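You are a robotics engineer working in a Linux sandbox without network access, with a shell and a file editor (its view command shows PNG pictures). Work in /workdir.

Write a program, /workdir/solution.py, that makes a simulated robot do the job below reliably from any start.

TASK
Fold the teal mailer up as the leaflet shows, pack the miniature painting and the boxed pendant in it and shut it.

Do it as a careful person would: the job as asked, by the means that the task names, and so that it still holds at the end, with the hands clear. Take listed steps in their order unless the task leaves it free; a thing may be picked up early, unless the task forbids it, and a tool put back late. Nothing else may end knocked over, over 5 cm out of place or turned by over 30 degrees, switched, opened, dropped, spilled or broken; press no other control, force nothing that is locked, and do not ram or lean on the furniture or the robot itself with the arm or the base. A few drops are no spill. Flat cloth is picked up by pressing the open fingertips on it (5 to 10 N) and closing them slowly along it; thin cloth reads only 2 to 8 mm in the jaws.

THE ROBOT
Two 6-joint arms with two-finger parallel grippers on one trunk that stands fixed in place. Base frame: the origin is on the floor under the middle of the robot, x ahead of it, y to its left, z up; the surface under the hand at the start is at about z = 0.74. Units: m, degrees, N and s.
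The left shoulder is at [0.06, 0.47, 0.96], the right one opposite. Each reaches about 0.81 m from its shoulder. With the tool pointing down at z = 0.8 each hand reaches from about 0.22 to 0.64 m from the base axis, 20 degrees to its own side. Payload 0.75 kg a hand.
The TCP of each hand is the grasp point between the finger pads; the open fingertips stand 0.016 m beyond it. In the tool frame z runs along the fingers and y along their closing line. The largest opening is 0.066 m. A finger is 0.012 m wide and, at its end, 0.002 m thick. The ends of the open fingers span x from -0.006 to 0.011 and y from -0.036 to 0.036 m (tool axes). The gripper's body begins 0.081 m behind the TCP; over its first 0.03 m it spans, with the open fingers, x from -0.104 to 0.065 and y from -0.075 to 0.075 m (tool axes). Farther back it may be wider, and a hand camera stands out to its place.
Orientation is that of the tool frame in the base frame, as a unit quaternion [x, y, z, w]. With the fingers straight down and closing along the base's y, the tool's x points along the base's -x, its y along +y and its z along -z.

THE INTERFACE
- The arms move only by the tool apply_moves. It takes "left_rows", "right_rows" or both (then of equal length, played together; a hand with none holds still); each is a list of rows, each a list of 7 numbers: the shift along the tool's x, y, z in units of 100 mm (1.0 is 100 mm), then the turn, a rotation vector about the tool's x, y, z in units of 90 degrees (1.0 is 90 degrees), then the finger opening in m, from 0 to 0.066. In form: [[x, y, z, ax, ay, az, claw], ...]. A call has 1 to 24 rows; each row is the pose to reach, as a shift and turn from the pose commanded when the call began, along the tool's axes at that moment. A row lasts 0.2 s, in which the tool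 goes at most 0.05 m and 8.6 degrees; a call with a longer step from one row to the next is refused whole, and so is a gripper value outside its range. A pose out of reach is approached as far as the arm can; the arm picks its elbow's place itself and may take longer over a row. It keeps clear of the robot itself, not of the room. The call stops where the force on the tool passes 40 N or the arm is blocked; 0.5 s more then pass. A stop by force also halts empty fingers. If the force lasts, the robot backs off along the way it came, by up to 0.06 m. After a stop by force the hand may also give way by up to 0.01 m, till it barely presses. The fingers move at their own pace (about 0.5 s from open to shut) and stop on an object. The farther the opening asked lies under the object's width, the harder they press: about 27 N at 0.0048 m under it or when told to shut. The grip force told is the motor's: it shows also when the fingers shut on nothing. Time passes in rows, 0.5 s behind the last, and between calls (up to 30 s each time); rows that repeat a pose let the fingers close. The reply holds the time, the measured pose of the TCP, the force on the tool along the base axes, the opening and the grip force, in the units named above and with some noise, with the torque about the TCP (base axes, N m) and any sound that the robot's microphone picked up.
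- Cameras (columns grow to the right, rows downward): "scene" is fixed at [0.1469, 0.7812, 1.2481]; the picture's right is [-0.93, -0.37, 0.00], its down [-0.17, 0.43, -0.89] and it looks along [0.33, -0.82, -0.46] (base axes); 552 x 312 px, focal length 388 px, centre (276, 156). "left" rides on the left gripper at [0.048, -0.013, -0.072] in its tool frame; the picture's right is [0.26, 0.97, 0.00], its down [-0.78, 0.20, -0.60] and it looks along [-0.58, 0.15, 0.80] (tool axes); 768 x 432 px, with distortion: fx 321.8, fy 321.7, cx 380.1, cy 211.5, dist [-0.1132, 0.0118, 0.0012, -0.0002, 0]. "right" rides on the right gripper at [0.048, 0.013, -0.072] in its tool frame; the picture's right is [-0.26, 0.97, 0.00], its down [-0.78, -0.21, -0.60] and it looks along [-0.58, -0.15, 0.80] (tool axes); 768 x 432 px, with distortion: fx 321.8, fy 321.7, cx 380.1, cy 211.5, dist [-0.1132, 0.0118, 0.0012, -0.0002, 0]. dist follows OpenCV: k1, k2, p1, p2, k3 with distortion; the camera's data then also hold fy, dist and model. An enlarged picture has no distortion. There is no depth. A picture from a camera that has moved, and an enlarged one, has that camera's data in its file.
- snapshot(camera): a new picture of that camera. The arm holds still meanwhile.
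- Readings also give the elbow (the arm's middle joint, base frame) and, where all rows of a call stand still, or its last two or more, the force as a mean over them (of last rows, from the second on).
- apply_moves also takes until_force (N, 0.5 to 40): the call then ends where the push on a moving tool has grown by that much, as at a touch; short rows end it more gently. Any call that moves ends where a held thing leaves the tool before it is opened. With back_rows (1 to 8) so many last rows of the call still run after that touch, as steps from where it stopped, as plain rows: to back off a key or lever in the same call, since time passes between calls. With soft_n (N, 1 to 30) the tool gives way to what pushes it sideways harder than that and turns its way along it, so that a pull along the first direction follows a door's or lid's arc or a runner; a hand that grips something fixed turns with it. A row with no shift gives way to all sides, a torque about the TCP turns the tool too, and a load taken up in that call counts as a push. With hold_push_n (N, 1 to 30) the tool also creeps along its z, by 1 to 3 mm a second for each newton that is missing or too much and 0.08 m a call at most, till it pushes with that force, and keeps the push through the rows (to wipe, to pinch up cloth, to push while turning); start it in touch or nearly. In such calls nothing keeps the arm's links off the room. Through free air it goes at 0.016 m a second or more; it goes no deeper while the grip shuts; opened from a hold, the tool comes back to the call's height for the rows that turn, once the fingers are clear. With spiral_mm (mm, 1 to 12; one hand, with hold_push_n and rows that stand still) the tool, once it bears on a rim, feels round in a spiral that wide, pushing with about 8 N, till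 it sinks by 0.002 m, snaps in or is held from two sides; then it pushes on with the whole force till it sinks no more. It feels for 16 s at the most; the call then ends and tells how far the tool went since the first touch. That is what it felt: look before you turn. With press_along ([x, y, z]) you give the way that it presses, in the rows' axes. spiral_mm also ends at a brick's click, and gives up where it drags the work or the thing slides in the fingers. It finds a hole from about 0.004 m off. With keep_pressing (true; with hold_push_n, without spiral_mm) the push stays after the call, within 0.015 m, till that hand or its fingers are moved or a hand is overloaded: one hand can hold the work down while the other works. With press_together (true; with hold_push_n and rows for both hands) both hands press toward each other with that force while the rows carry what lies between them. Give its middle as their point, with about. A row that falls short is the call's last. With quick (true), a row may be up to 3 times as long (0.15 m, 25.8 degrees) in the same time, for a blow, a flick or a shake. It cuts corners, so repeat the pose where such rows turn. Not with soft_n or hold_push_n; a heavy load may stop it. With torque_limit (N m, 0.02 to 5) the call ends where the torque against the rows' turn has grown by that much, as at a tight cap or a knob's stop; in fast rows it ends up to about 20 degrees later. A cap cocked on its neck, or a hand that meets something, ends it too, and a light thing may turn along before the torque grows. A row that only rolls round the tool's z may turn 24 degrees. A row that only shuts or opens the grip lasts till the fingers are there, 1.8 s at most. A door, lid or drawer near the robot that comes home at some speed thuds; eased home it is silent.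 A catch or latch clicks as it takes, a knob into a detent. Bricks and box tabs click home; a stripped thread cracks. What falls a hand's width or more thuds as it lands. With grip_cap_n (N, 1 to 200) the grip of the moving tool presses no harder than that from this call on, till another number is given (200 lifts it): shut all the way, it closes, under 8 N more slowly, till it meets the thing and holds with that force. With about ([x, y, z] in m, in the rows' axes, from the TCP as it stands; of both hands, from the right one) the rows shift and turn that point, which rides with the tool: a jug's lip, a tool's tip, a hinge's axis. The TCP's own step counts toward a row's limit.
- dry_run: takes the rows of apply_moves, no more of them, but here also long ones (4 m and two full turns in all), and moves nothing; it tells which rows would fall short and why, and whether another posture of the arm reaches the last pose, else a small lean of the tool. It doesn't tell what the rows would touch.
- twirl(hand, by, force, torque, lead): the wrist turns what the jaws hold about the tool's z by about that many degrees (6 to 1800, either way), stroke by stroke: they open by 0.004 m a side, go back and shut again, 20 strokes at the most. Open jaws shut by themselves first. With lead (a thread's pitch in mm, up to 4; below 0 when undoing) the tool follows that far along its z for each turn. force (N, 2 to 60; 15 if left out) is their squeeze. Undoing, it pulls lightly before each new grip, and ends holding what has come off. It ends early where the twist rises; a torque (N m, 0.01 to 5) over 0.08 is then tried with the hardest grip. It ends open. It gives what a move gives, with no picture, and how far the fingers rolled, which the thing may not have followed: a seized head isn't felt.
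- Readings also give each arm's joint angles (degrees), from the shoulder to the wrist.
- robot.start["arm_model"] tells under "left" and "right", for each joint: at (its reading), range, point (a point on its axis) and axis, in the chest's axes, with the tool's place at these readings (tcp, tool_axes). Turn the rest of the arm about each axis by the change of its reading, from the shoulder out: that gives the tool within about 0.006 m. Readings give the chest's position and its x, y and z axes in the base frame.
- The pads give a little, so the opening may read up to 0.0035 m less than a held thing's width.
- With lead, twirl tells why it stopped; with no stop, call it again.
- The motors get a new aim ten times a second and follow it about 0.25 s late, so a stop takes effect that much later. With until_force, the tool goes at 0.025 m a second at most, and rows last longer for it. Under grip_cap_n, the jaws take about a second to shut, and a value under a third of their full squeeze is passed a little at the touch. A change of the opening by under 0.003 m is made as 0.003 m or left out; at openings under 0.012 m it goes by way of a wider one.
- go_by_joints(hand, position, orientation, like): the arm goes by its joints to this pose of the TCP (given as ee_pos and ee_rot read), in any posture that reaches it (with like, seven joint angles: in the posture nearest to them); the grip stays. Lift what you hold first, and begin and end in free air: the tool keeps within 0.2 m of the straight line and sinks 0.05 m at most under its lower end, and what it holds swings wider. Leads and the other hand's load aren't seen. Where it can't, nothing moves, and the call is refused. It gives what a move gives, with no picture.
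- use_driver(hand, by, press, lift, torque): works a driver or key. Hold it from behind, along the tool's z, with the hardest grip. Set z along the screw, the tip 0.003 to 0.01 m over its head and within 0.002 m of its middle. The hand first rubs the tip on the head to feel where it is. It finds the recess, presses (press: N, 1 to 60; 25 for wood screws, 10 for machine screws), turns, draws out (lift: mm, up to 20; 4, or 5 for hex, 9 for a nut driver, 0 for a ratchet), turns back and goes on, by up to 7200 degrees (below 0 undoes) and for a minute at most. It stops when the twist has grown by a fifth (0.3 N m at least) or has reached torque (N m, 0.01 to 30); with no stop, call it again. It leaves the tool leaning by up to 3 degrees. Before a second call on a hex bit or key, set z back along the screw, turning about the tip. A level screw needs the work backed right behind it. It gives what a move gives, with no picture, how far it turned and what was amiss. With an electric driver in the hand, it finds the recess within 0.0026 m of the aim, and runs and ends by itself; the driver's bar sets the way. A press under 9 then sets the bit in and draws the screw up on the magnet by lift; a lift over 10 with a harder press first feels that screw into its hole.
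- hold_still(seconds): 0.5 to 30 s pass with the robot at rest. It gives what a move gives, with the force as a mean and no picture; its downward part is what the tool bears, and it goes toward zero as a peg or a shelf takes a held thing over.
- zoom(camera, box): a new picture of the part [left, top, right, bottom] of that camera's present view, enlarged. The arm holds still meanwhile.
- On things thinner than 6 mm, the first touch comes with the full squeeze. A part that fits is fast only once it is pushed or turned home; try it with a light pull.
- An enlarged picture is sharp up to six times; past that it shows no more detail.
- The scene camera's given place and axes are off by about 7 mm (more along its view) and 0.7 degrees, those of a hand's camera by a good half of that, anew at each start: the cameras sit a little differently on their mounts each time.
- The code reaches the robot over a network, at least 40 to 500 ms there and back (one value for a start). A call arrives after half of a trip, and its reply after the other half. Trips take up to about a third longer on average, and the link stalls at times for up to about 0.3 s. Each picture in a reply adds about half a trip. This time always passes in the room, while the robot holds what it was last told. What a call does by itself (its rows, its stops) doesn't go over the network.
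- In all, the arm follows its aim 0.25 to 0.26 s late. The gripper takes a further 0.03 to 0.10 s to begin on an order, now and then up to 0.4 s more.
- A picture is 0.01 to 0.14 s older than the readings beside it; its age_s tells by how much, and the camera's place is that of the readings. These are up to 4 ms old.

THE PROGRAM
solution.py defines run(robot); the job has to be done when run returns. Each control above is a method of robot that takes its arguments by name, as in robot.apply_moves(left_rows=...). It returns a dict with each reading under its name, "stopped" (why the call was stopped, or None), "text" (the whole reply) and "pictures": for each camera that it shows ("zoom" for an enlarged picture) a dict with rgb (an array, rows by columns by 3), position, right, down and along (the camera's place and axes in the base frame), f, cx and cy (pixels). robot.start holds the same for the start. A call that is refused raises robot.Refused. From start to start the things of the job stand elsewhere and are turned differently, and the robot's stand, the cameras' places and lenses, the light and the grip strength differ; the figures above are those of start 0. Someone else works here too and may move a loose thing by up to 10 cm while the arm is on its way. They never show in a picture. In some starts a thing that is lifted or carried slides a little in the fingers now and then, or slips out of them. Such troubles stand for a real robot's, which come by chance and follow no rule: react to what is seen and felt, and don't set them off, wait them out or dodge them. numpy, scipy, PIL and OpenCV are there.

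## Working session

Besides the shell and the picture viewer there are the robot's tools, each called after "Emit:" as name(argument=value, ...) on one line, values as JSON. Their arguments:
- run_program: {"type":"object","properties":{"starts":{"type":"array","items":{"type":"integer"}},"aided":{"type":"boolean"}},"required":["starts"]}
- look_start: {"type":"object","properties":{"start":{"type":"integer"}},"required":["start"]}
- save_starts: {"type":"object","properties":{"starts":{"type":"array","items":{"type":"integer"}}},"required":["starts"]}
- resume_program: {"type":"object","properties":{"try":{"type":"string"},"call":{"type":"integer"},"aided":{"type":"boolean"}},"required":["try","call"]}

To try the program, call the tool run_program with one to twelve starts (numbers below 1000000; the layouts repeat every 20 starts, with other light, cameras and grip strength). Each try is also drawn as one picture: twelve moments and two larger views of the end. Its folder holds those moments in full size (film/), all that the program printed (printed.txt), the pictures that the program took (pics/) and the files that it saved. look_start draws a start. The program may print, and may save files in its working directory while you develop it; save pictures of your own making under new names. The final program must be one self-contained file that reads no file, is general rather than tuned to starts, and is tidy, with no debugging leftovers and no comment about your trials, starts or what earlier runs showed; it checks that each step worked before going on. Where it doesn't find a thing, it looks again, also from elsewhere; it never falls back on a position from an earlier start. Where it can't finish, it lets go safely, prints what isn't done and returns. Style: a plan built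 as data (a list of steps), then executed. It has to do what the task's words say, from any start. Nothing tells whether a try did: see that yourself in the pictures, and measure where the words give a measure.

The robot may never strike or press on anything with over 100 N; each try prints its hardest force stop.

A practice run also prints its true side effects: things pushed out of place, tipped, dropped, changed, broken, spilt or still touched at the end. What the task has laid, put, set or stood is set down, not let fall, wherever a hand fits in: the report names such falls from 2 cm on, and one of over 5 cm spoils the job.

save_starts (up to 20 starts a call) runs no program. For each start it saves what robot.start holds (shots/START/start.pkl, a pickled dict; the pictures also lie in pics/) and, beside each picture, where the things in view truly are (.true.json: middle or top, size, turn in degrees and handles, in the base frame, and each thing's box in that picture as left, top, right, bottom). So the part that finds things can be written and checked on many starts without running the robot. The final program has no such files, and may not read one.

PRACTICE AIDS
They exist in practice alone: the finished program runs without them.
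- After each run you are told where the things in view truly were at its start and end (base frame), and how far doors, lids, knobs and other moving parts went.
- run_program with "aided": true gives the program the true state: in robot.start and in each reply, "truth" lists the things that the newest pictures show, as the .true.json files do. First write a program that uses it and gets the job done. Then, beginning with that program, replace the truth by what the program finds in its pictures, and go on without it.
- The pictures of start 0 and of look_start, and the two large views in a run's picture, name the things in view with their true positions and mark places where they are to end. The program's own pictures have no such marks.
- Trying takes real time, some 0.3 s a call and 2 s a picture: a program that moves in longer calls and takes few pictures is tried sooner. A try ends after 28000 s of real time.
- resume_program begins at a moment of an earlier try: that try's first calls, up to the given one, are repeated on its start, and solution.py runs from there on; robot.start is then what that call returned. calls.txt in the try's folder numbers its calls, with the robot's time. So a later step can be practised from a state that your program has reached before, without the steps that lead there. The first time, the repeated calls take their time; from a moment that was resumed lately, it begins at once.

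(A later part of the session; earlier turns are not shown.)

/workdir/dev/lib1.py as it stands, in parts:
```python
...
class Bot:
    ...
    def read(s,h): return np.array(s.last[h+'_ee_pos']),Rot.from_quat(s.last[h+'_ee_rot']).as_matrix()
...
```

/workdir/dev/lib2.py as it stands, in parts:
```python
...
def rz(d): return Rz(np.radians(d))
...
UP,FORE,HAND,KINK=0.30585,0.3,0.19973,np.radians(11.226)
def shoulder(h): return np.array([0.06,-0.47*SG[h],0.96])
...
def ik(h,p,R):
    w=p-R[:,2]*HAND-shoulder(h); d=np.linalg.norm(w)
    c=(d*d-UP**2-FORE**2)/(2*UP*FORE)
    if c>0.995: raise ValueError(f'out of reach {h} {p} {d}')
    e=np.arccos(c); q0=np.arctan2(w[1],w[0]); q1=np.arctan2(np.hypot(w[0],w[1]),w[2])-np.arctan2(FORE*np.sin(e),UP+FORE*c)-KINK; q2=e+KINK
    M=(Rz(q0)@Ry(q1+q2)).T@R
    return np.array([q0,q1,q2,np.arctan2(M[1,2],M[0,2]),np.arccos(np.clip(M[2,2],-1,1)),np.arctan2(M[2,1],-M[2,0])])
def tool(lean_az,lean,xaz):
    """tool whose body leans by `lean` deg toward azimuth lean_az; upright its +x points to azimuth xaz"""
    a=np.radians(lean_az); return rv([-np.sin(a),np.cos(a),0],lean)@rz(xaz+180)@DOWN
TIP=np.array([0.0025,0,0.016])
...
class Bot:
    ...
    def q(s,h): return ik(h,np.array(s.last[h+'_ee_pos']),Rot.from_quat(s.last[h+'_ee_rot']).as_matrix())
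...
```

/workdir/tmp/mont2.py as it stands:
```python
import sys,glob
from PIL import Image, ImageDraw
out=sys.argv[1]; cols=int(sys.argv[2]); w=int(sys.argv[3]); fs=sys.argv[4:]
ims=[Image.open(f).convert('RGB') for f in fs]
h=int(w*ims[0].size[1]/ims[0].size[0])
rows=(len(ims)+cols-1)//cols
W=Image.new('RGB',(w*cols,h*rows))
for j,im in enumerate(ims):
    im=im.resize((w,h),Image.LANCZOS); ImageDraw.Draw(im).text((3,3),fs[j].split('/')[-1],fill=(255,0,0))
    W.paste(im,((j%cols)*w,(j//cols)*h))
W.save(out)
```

```bash
cd /workdir; ls; ls dev runs
```

```text
dev
pics
runs
shots
solution.py
start0
state.pkl
tmp
dev:
e1.py
e10.py
e11.py
e12.py
e13.py
e14.py
e15.py
e2.py
e3.py
e4.py
e5.py
e6.py
e7.py
e8.py
e9.py
h6.py
lib0.py
lib1.py
lib2.py
loc.py
sim.py
st.sh
vis.py

runs:
002_start10
003_start6
004_start6
005_start6
006_start6
007_start6
008_start6
009_start6
010_start6
011_start6
012_start6
013_start6
014_start6
015_start6
016_start6
017_start6
018_start6
019_start6
```

```bash
cd /workdir; cat dev/lib2.py dev/h6.py; cat dev/st.sh
```

```text
import numpy as np, time, pickle, os, sys
from scipy.spatial.transform import Rotation as Rot
np.set_printoptions(suppress=True, precision=4, linewidth=200)
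def rv(ax,d):
    ax=np.array(ax,float); return Rot.from_rotvec(ax/np.linalg.norm(ax)*np.radians(d)).as_matrix()
def Rz(a): c,s=np.cos(a),np.sin(a); return np.array([[c,-s,0],[s,c,0],[0,0,1.]])
def Ry(a): c,s=np.cos(a),np.sin(a); return np.array([[c,0,s],[0,1.,0],[-s,0,c]])
def rz(d): return Rz(np.radians(d))
DOWN=np.array([[-1,0,0],[0,1,0],[0,0,-1.]])
SG={'left':-1,'right':1}
UP,FORE,HAND,KINK=0.30585,0.3,0.19973,np.radians(11.226)
def shoulder(h): return np.array([0.06,-0.47*SG[h],0.96])
def chain(h,q):
    s=shoulder(h); A=Rz(q[0]); e=s+A@Ry(q[1]+KINK)[:,2]*UP; B=A@Ry(q[1]+q[2]); w=e+B[:,2]*FORE
    C=B@Rz(q[3]); R=C@Ry(q[4])@Rz(q[5])
    return w+R[:,2]*HAND,R,np.array([s,s,e,w,w,w]),np.array([A[:,2],A[:,1],A[:,1],B[:,2],C[:,1],R[:,2]])
def fk(h,q): return chain(h,q)[:2]
def ik(h,p,R):
    w=p-R[:,2]*HAND-shoulder(h); d=np.linalg.norm(w)
    c=(d*d-UP**2-FORE**2)/(2*UP*FORE)
    if c>0.995: raise ValueError(f'out of reach {h} {p} {d}')
    e=np.arccos(c); q0=np.arctan2(w[1],w[0]); q1=np.arctan2(np.hypot(w[0],w[1]),w[2])-np.arctan2(FORE*np.sin(e),UP+FORE*c)-KINK; q2=e+KINK
    M=(Rz(q0)@Ry(q1+q2)).T@R
    return np.array([q0,q1,q2,np.arctan2(M[1,2],M[0,2]),np.arccos(np.clip(M[2,2],-1,1)),np.arctan2(M[2,1],-M[2,0])])
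def tool(lean_az,lean,xaz):
    """tool whose body leans by `lean` deg toward azimuth lean_az; upright its +x points to azimuth xaz"""
    a=np.radians(lean_az); return rv([-np.sin(a),np.cos(a),0],lean)@rz(xaz+180)@DOWN
TIP=np.array([0.0025,0,0.016])
KP=np.array([70,280,350,50,100,20.])
def lag(q,d):
    g=np.sin(q[1]+KINK)*0.7+np.sin(q[1]+q[2])*0.3
    hi=np.array([.2,np.interp(g,[.4,.65,.8,.9],[.45,.3,.12,-.25]),np.interp(g,[.4,.65,.85],[.4,.5,1.]),.25,.25,.3])
    lo=np.array([-.2,np.interp(g,[.37,.62,.71,.85],[-.52,-1.05,-1.4,-2.]),np.interp(g,[.4,.65,.8,.9],[-.5,-.35,-.15,.15]),-.25,-.3,-.3])
    return np.radians((hi+lo)/2+(hi-lo)/2*d)
class Bot:
    def __init__(s,robot,dq):
        s.r=robot; s.last=robot.start; s.cmd={}; s.g={}; s.log=[]; s.dq=dq; s.truth={}; s.dir={}; s.goal={}; s.F={}; s.fin={h:0 for h in SG}
        s.note(robot.start)
        if 'left_ee_pos' not in s.last: s.last=robot.hold_still(seconds=0.5)
        for h in SG:
            s.g[h]=float(np.clip(s.last[h+'_finger_gap'],0,0.066)); s.dir[h]=np.zeros(6); s.sync(h)
        if os.path.exists('/workdir/state.pkl') and s.last['clock']>1:
            S=pickle.load(open('/workdir/state.pkl','rb'))
            for k in S: setattr(s,k,S[k])
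    def q(s,h): return ik(h,np.array(s.last[h+'_ee_pos']),Rot.from_quat(s.last[h+'_ee_rot']).as_matrix())
    def sync(s,h,F=None):
        q=s.q(h); s.F[h]=np.zeros(3) if F is None else np.array(F,float); s.goal[h]=fk(h,q+s.dq[h]); s.cmd[h]=q+lag(q,s.dir[h])+s.give(h,q,s.F[h])
    def off(s,h): return TIP+[0,s.fin[h]*s.g[h]/2,0]
    def give(s,h,q,F):
        p,R,o,a=chain(h,q); return np.cross(a,p+R@s.off(h)-o)@F/KP
    def tip(s,h):
        p,R=fk(h,s.q(h)+s.dq[h]); return p+R@s.off(h)
    def aim(s,h):
        p,R=s.goal[h]; return p+R@s.off(h),R
    def keep(s,r,tag=''):
        if 'left_ee_pos' in r: s.last=r
        d={k:v for k,v in r.items() if k not in('pictures',)}
        d['tag']=tag; d['state']=pickle.loads(pickle.dumps({k:getattr(s,k) for k in('cmd','g','dir','goal','F','fin','dq')})); s.log.append(d); pickle.dump(s.log,open('log.pkl','wb')); s.note(r); return r
    def path(s,h,way,v=0.03,w=6,hold=0):
        (p0,R0),g0,F0=s.aim(h),s.g[h],s.F[h]; out=[]
        for wp in way:
            p,R,g,F=(list(wp)+[None]*3)[:4]
            p=p0 if p is None else np.array(p,float); R=R0 if R is None else R; g=g0 if g is None else g; F=np.zeros(3) if F is None else np.array(F,float)
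            d=Rot.from_matrix(R0.T@R).as_rotvec()
            n=max(1,int(np.ceil(max(np.linalg.norm(p-p0)/v,np.degrees(np.linalg.norm(d))/w))))
            out+=[(p0+(p-p0)*k/n,R0@Rot.from_rotvec(d*k/n).as_matrix(),g,F0+(F-F0)*k/n) for k in range(1,n+1)]
            p0,R0,g0,F0=p,R,g,F
        return out+[out[-1]]*hold
    def play(s,paths,free=True,**kw):
        n=max(len(p) for p in paths.values()); pts={}
        for h,P in paths.items():
            pts[h]=[]; q0=ik(h,*s.goal[h])-s.dq[h]; d=s.dir[h]
            for p,R,g,F in P+[P[-1]]*(n-len(P)):
                goal=(p-R@(TIP+[0,s.fin[h]*g/2,0]),R); q=ik(h,*goal)-s.dq[h]; d=np.clip(d+np.degrees(q-q0)/0.15,-1,1); q0=q
                pts[h].append((q+lag(q,d)+s.give(h,q,F),g,d,goal,F))
        for i in range(0,n,24):
            a={}
            for h in pts:
                c,A=fk(h,s.cmd[h]); a[h+'_rows']=[]
                for e in pts[h][i:i+24]:
                    p,R=fk(h,e[0]); a[h+'_rows'].append([float(x) for x in (*(A.T@(p-c)*10),*(Rot.from_matrix(A.T@R).as_rotvec()/(np.pi/2)),e[1])])
            r=s.r.apply_moves(**a,**kw); s.last=r
            for h in pts: s.cmd[h],s.g[h],s.dir[h],s.goal[h],s.F[h]=pts[h][i:i+24][-1]
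            extra=[x for x in r['text'].split('\n') if x and not x.startswith(('left_','right_','chest','clock')) and 'joints allow' not in x]
            if extra: print('NOTE',extra)
            bad=r['stopped'] or 'out of reach' in r['text']
            if bad:
                for h in pts: s.sync(h); s.cmd[h]=s.q(h)
            s.keep(r,'go '+' '.join(pts))
            if bad: break
        return r
    def learn(s,h,gain=0.7):
        q=s.q(h); s.cmd[h]=s.cmd[h]+gain*(q+lag(q,s.dir[h])-s.cmd[h])
    def go(s,h,p=None,R=None,g=None,F=None,v=0.03,w=6,hold=0,**kw): return s.play({h:s.path(h,[(p,R,g,F)],v,w,hold)},**kw)
    def free(s,h,*a,**k):
        r=s.go(h,*a,**k); s.learn(h); return r
    def via(s,h,way,v=0.03,w=6,hold=0,**kw): return s.play({h:s.path(h,way,v,w,hold)},**kw)
    def look(s,cam='scene',box=None):
        return s.keep(s.r.zoom(camera=cam,box=box) if box else s.r.snapshot(camera=cam),'pic')
    def note(s,r):
        s.truth={t['name'].replace('teal mailer ',''):t for t in r.get('truth',[])}
    def angles(s):
        T=s.truth; m=T.get('teal mailer',{})
        return f"{m.get('centre')} y{m.get('yaw')} t{m.get('tilt')} "+' '.join(f"{''.join(w[0] for w in n.split())}={t['now']:.0f}" for n,t in sorted(T.items()) if 'now' in t and abs(t['now'])>1.5)
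DQ6={'left':np.radians([1.27,0.25,-0.45,-2.35,1.64,1.58]),'right':np.radians([1.89,0.75,-0.62,-4.5,-0.49,0.68])}
C=np.array([0.35,-0.008,0.74]); YAW=-108.0
def M(x,y,z): return C+rz(YAW)@np.array([x,y,z])/1000
def V(*v): return rz(YAW)@np.array(v,float)
def inv(p): return (rz(YAW).T@(p-C)*1000).round(1)
def T(a,l,x): return tool(a+YAW,l,x+YAW)
def cs(a): return np.cos(np.radians(a)),np.sin(np.radians(a))
def rep(b,h,tag=''):
    print(tag,'aim',inv(b.aim(h)[0]),'tip',inv(b.tip(h)),'F',(rz(YAW).T@b.last.get(h+'_mean force',b.last[h+'_force'])).round(0),b.angles())
def chk(b,t,d=0):
    if __name__=='sol':
        b.r.report(t)
        if d: b.r.draw(t)
X=[1,0,0]; Y=[0,1,0]; Z=[0,0,1]
def about(p,o,ax,a): return rv(ax,a)@(np.array(p,float)-o)+o
def frame(z,y):
    """tool with fingers along z and closing line along y (mailer axes)"""
    z=np.array(z,float); z/=np.linalg.norm(z); y=np.array(y,float); y-=z*(y@z); y/=np.linalg.norm(y)
    return rz(YAW)@np.c_[np.cross(y,z),y,z]
def ang(b,n): return b.truth[n]['now']
#!/bin/bash
# usage: st.sh run call -> state.pkl with the controller state after that call
python3 - "$1" "$2" <<'P'
import sys,pickle
log=pickle.load(open(f'/workdir/runs/{sys.argv[1]}/log.pkl','rb')); n=len(open(f'/workdir/runs/{sys.argv[1]}/calls.txt').read().strip().split('\n'))
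e=log[int(sys.argv[2])-1-(n-len(log))]; pickle.dump(e['state'],open('/workdir/state.pkl','wb')); print(n,len(log),e['tag'],e.get('clock'))
P
```

View /workdir/start0/pics/000_scene.png

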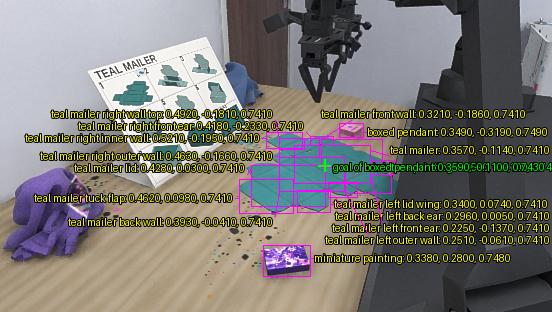

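```bash
cd /workdir; ls tmp pics runs/002_start10/pics runs/003_start6/pics; cat dev/e13.py; cat runs/015_start6/calls.txt runs/015_start6/printed.txt; cat runs/017_start6/printed.txt
```

```text
pics:

runs/002_start10/pics:
000_left.json
000_left.png
000_right.json
000_right.png
000_scene.json
000_scene.png
001_zoom.json
001_zoom.png
002_zoom.json
002_zoom.png
003_zoom.json
003_zoom.png
004_zoom.json
004_zoom.png
005_zoom.json
005_zoom.png
006_zoom.json
006_zoom.png
007_zoom.json
007_zoom.png
008_zoom.json
008_zoom.png
009_zoom.json
009_zoom.png
010_zoom.json
010_zoom.png
011_zoom.json
011_zoom.png

runs/003_start6/pics:
000_left.json
000_left.png
000_right.json
000_right.png
000_scene.json
000_scene.png

tmp:
a.png
b.png
fits.pkl
fits2.pkl
id_left.pkl
k1.py
k2.py
k3.py
lag.py
lag2.py
lag3.py
lay.py
loc
m_scene0.png
m_scene1.png
mont.py
mont2.py
r1.py
r2.py
r3.py
s.png
st.py
st2.py
st3.py
top.py
def run(robot):
    b=Bot(robot,DQ6); loc=hasattr(robot,'report')
    def chk(t,d=0):
        if loc: robot.report(t)
        if loc and d: robot.draw(t)
    b.free('right',M(110,200,150),T(0,0,-21+180))
    b.free('left',M(5,-15,100),T(262,40,172),g=0.0); chk('to')
    b.free('left',M(5,-15,15))
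    b.go('left',M(5,-15,3),v=0.005)
    b.go('left',F=[0,0,-18],hold=2); rep(b,'left'); chk('hold')
    n=np.array([.349,.937,0]); E=np.array([90,199.3,0])
    R=T(69.6,2,159.6); b.fin['right']=int(np.sign(R[:,1]@V(*n)))
    b.free('right',M(*(E+7*n+[0,0,30])),R)
    b.free('right',M(*(E+7*n+[0,0,6]))); rep(b,'right')
    b.go('right',M(*(E+6*n)),F=[0,0,-4])
    b.go('right',M(*E),F=V(*(-4*n))+[0,0,-3],v=0.003)
    b.go('right',M(*E),F=V(*(-9*n))); rep(b,'right'); chk('edge',1)
    def P(a):
        A=rv([1,0,0],a); return M(*(A@(E-[0,51.6,0])+[0,51.6,0])),None,None,V(*(A@(-9*n)))
    for a in range(10,121,10):
        b.via('right',[P(a-5),P(a)],v=0.007); rep(b,'right',a); chk(a,a in(60,120))
        if b.truth['back wall']['now']<a-35: break
    b.look('right'); b.look()
    b.go('right',b.aim('right')[0]+V(0,.02,0.04),v=.01); rep(b,'right')
    b.look('right'); b.keep(robot.hold_still(seconds=3)); rep(b,'right')
1 1.6 s apply_moves
2 4.4 s apply_moves
3 5.6 s apply_moves
4 6.8 s apply_moves
5 8.0 s apply_moves
6 9.6 s apply_moves
7 10.4 s apply_moves
8 11.2 s apply_moves
9 12.2 s apply_moves
10 13.0 s apply_moves
11 13.1 s snapshot
12 14.4 s apply_moves
13 15.6 s apply_moves
14 16.8 s apply_moves
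15 18.0 s apply_moves
16 19.2 s apply_moves
17 20.4 s apply_moves
18 21.6 s apply_moves
19 22.8 s apply_moves
20 24.0 s apply_moves
21 25.2 s apply_moves
22 26.4 s apply_moves
23 27.6 s apply_moves
24 29.1 s apply_moves
25 29.2 s snapshot
26 30.2 s apply_moves
27 30.3 s snapshot
28 34.0 s hold_still
 aim [-20.  80.   3.] tip [-18.7  83.5   2.7] F [-2. -4. 15.] [0.351, -0.008, 0.742] y-108.0 t0 
 aim [139.  75.   6.] tip [139.   71.8   6.8] F [-1.  1.  2.] [0.351, -0.008, 0.742] y-108.0 t0 
 aim [138.  75.   0.] tip [138.8  72.1  -1.2] F [11. -6.  9.] [0.351, -0.008, 0.742] y-108.0 t0 
 aim [132.4  75.    0. ] tip [132.3  74.3  -1.1] F [12. -4.  9.] [0.351, -0.008, 0.742] y-108.0 t0 
 aim [132.4  75.    0. ] tip [131.1  73.8  -1.2] F [ 6. -2.  3.] [0.351, -0.008, 0.742] y-108.0 t0 
10 aim [131.7  75.    8.2] tip [130.8  73.9   5.2] F [ 1.  1. -6.] [0.351, -0.008, 0.742] y-108.0 t0 rbe=8
20 aim [129.5  75.   16.2] tip [129.3  74.   12.9] F [ 2.  1. -7.] [0.351, -0.008, 0.742] y-108.0 t0 rbe=17
30 aim [126.   75.   23.7] tip [126.9  74.2  20.2] F [ 2.  1. -6.] [0.351, -0.008, 0.742] y-108.0 t0 rbe=26
40 aim [121.3  75.   30.5] tip [117.6  73.3  29.7] F [-0.  1. -5.] [0.351, -0.008, 0.742] y-108.0 t0 rbe=7
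50 aim [115.5  75.   36.3] tip [112.6  74.1  37.5] F [ 7. -5.  1.] [0.351, -0.008, 0.742] y-108.0 t0 rbe=7
60 aim [108.7  75.   41. ] tip [108.4  73.9  37. ] F [ 7. -4.  1.] [0.351, -0.008, 0.742] y-108.0 t0 rbe=7
70 aim [101.2  75.   44.5] tip [102.5  74.3  39.1] F [ 9. -4.  2.] [0.351, -0.008, 0.742] y-108.0 t0 rbe=7
80 aim [93.2 75.  46.7] tip [95.5 75.  40.7] F [ 9. -4.  0.] [0.351, -0.008, 0.742] y-108.0 t0 rbe=7
90 aim [85.  75.  47.4] tip [92.1 80.3 42.3] F [18. -6.  5.] [0.353, -0.007, 0.742] y-108.0 t0 rbe=7
100 aim [76.8 75.  46.7] tip [86.7 83.9 42.5] F [21. -7.  7.] [0.357, -0.004, 0.742] y-108.0 t0 rbe=7
110 aim [68.8 75.  44.5] tip [81.7 88.6 43. ] F [22. -7.  9.] [0.362, 0.0, 0.742] y-107.0 t0 rbe=7
120 aim [61.3 75.  41. ] tip [75.3 92.9 42.6] F [26. -7. 11.] [0.367, 0.004, 0.742] y-107.0 t0 rbe=7
130 aim [54.5 75.  36.3] tip [68.6 97.7 41.9] F [27. -8. 15.] [0.372, 0.008, 0.742] y-107.0 t0 rbe=7
 aim [54.5 75.  76.3] tip [58.7 80.9 75.9] F [-4.  2. -5.] [0.373, 0.008, 0.742] y-107.0 t0 rbe=7
 aim [54.5 75.  76.3] tip [57.4 79.8 77.9] F [-5.  3. -4.] [0.373, 0.008, 0.742] y-107.0 t0 rbe=7
Traceback (most recent call last):
  File "solution.py", line 128, in run
    b.free('left',M(20,-20,100),T(225,35,315),g=0.0); chk(b,'to')
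                                                      ~~~^^^^^^^^
  File "solution.py", line 116, in chk
    b.r.report(t)
    ~~~~~~~~~~^^^
TypeError: Robot.__getattr__.<locals>.call() takes 0 positional arguments but 1 was given
```

```bash
cd /workdir; python3 tmp/mont2.py tmp/a.png 3 500 runs/002_start10/pics/00[1-6]_zoom.png; cat runs/016_start6/printed.txt; cat dev/e12.py
```

```text
0 aim [132.4  75.    0. ] tip [130.6  73.9  -1.3] F [8. 2. 7.] [0.351, -0.008, 0.742] y-108.0 t0 
5 aim [132.2  75.    4.1] tip [130.8  74.1   0.4] F [ 3.  4. -8.] [0.351, -0.008, 0.742] y-108.0 t0 rbe=2
10 aim [131.7  75.    8.2] tip [130.3  74.1   5.2] F [ 6.  1. -7.] [0.351, -0.008, 0.742] y-108.0 t0 rbe=8
15 aim [130.8  75.   12.3] tip [130.   74.1   8.7] F [ 7.  1. -5.] [0.351, -0.008, 0.742] y-108.0 t0 rbe=12
20 aim [129.5  75.   16.2] tip [129.1  74.3  12.2] F [ 8. -0. -6.] [0.351, -0.008, 0.742] y-108.0 t0 rbe=16
25 aim [128.  75.  20.] tip [127.5  74.2  17.6] F [ 9. -1. -3.] [0.351, -0.008, 0.742] y-108.0 t0 rbe=23
30 aim [126.   75.   23.7] tip [126.4  74.1  19.9] F [ 7. -0. -4.] [0.351, -0.008, 0.742] y-108.0 t0 rbe=27
35 aim [123.8  75.   27.2] tip [124.6  74.3  23.4] F [ 8. -0. -1.] [0.351, -0.008, 0.742] y-108.0 t0 rbe=31
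40 aim [121.3  75.   30.5] tip [122.3  74.3  27.2] F [ 8. -1. -1.] [0.351, -0.008, 0.742] y-108.0 t0 rbe=36
45 aim [118.5  75.   33.5] tip [118.6  74.3  31.6] F [ 8. -2.  0.] [0.351, -0.008, 0.742] y-108.0 t0 rbe=43
50 aim [115.5  75.   36.3] tip [113.5  74.2  36.8] F [13. -4.  6.] [0.351, -0.008, 0.742] y-108.0 t0 rbe=52
55 aim [112.2  75.   38.8] tip [115.8  74.5  34.5] F [17. -6. 10.] [0.351, -0.008, 0.742] y-108.0 t0 rbe=48
60 aim [108.7  75.   41. ] tip [112.6  74.5  37.1] F [17. -7. 11.] [0.351, -0.008, 0.742] y-108.0 t0 rbe=53
def run(robot):
    b=Bot(robot,DQ6)
    b.go('left',F=[0,0,-22]); 
    for a in range(0,61,5):
        c,s=cs(a)
        b.go('right',M(85+47.4*c,75,47.4*s),F=V(-10*c,0,-10*s),v=0.004); rep(b,'right',a)
        if a>15 and b.truth['right back ear']['now']<a-15: break
```

View /workdir/tmp/a.png

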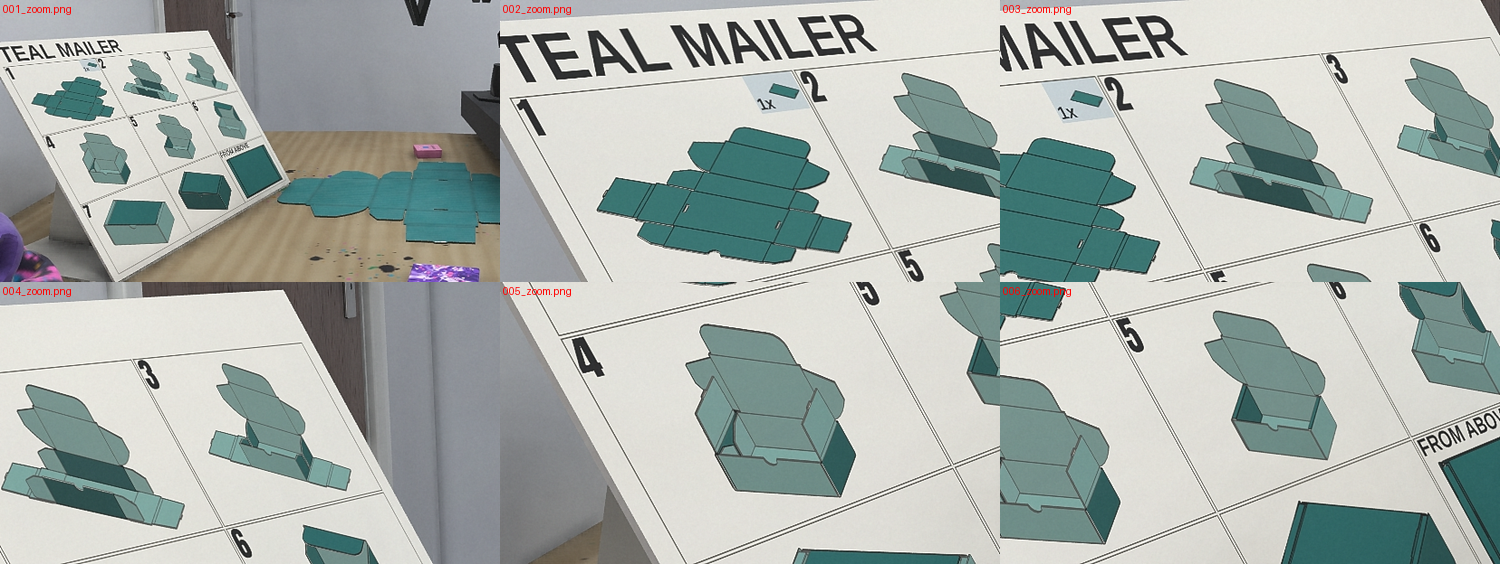

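```bash
cd /workdir; cat tmp/lay.py tmp/top.py; python3 tmp/lay.py
```

```text
import sys; sys.path.insert(0,'dev')
from vis import *
ims=[]
for i in range(20):
    s=pickle.load(open(f'shots/{i}/start.pkl','rb')); acc=None
    for c in('left','right','scene'):
        p=s['pictures'][c]; im=rect(p,np.array([0,0,0.74]),-90,s=0.35,box=(-650,50,650,850))
        if acc is None: acc=im
        else:
            m=acc.sum(2)<170; acc[m]=im[m]
    acc=acc.copy()
    for x in range(100,850,100): cv2.line(acc,(0,int((850-x)*.35)),(12,int((850-x)*.35)),(255,0,0),1);cv2.line(acc,(222,int((850-x)*.35)),(232,int((850-x)*.35)),(255,0,0),1)
    cv2.putText(acc,str(i),(5,20),0,0.7,(255,255,0),2); ims.append(acc)
Image.fromarray(np.vstack([np.hstack(ims[k:k+4]) for k in range(0,20,4)])).save('tmp/a.png')
import sys; sys.path.insert(0,'dev')
from vis import *
ims=[]
for s in range(20):
    p=loadpic(f'shots/{s}/pics/000_scene.png')
    im=rect(p,np.array([0,0,0.74]),-90,s=0.33,box=(-580,100,580,850)).copy()
    for x in (200,300,400,500,600,700): cv2.line(im,(0,int((850-x)*.33)),(8,int((850-x)*.33)),(255,0,0),1)
    cv2.line(im,(0,int((850-600)*.33)),(400,int((850-600)*.33)),(255,0,0),1)
    cv2.putText(im,str(s),(5,20),0,0.6,(255,0,0),2); ims.append(im)
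Image.fromarray(np.vstack([np.hstack(ims[i:i+4]) for i in range(0,20,4)])).save('tmp/b.png')
```

View /workdir/tmp/a.png

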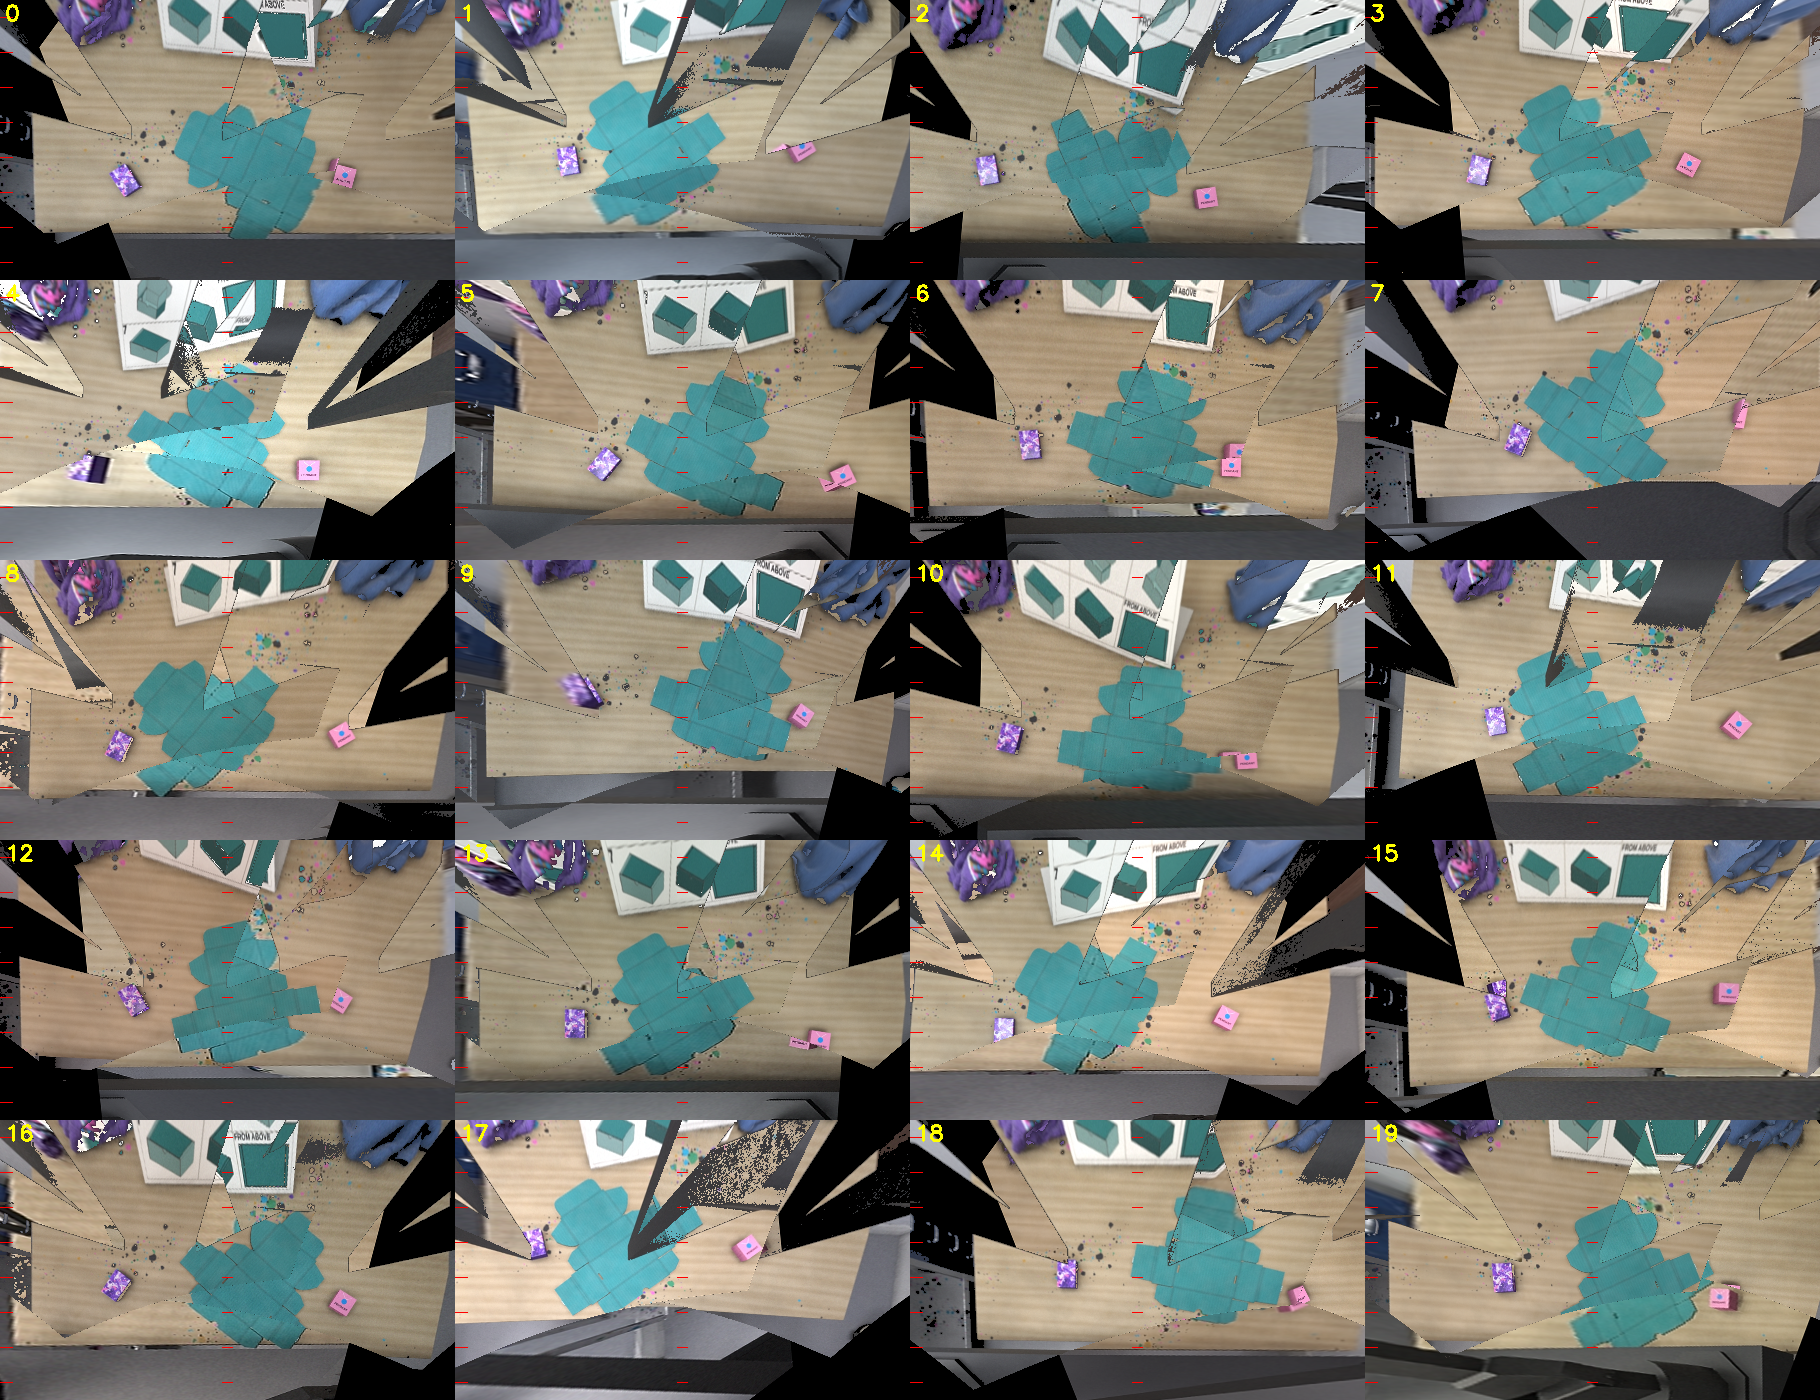

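```bash
cd /workdir; cat > tmp/ori.py <<'E'
import sys
exec(open('/workdir/dev/lib2.py').read())
def show(h,p,az,lean,xaz,cxs=(.29,.35,.41)):
    out=[]
    for cx in cxs:
        R=tool(az-90,lean,xaz-90); P=np.array([cx,0,.74])+rz(-90)@np.array(p)/1000-R@TIP
        d=np.linalg.norm(P-R[:,2]*HAND-shoulder(h))
        try: q=np.degrees(ik(h,P,R)); out.append(f'd{d:.2f} {q[3]:4.0f} {q[4]:4.0f} {q[5]:4.0f}')
        except ValueError: out.append(f'd{d:.2f} ------------- ')
    print(h,p,(az,lean,xaz),' | '.join(out))
if __name__=='__main__':
  for lean in(0,15,30):
    for xaz in(0,90,180,270): show('left',(0,0,3),180,lean,xaz)
  for lean in(0,30,55):
    for xaz in(0,180): show('right',(104,75,20),270,lean,xaz)
E
python3 tmp/ori.py
```

```text
left (0, 0, 3) (180, 0, 0) d0.52    0   59 -154 | d0.55    0   65 -148 | d0.58    0   74 -143
left (0, 0, 3) (180, 0, 90) d0.52    0   59  116 | d0.55    0   65  121 | d0.58    0   74  126
left (0, 0, 3) (180, 0, 180) d0.53    0   60   26 | d0.55    0   66   32 | d0.59    0   76   37
left (0, 0, 3) (180, 0, 270) d0.52    0   59  -64 | d0.55    0   66  -58 | d0.59    0   76  -53
left (0, 0, 3) (180, 15, 0) d0.47  -12   37 -142 | d0.50  -13   43 -137 | d0.54  -12   51 -133
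left (0, 0, 3) (180, 15, 90) d0.47  -12   37  127 | d0.50  -12   43  133 | d0.54  -12   51  137
left (0, 0, 3) (180, 15, 180) d0.48  -12   38   37 | d0.51  -12   44   43 | d0.54  -12   52   47
left (0, 0, 3) (180, 15, 270) d0.48  -12   38  -52 | d0.51  -12   44  -47 | d0.54  -12   52  -43
left (0, 0, 3) (180, 30, 0) d0.43  -49   21 -104 | d0.46  -42   28 -106 | d0.50  -37   35 -108
left (0, 0, 3) (180, 30, 90) d0.43  -48   21  165 | d0.46  -42   28  163 | d0.50  -37   35  161
left (0, 0, 3) (180, 30, 180) d0.43  -47   21   73 | d0.47  -41   28   72 | d0.51  -36   36   70
left (0, 0, 3) (180, 30, 270) d0.43  -47   22  -16 | d0.47  -41   28  -17 | d0.51  -36   36  -19
right (104, 75, 20) (270, 0, 0) d0.48    0   54  -40 | d0.52    0   60  -45 | d0.56    0   70  -49
right (104, 75, 20) (270, 0, 180) d0.47    0   53  140 | d0.52    0   60  135 | d0.56    0   69  131
right (104, 75, 20) (270, 30, 0) d0.42  -48   36   10 | d0.45  -44   36   -1 | d0.49  -39   37  -12
right (104, 75, 20) (270, 30, 180) d0.41  -49   36 -169 | d0.45  -45   35  180 | d0.48  -39   37  168
right (104, 75, 20) (270, 55, 0) d0.40  -87   51   53 | d0.42  -90   47   48 | d0.45  -91   43   42
right (104, 75, 20) (270, 55, 180) d0.39  -87   51 -126 | d0.42  -91   47 -131 | d0.45  -92   43 -137
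```

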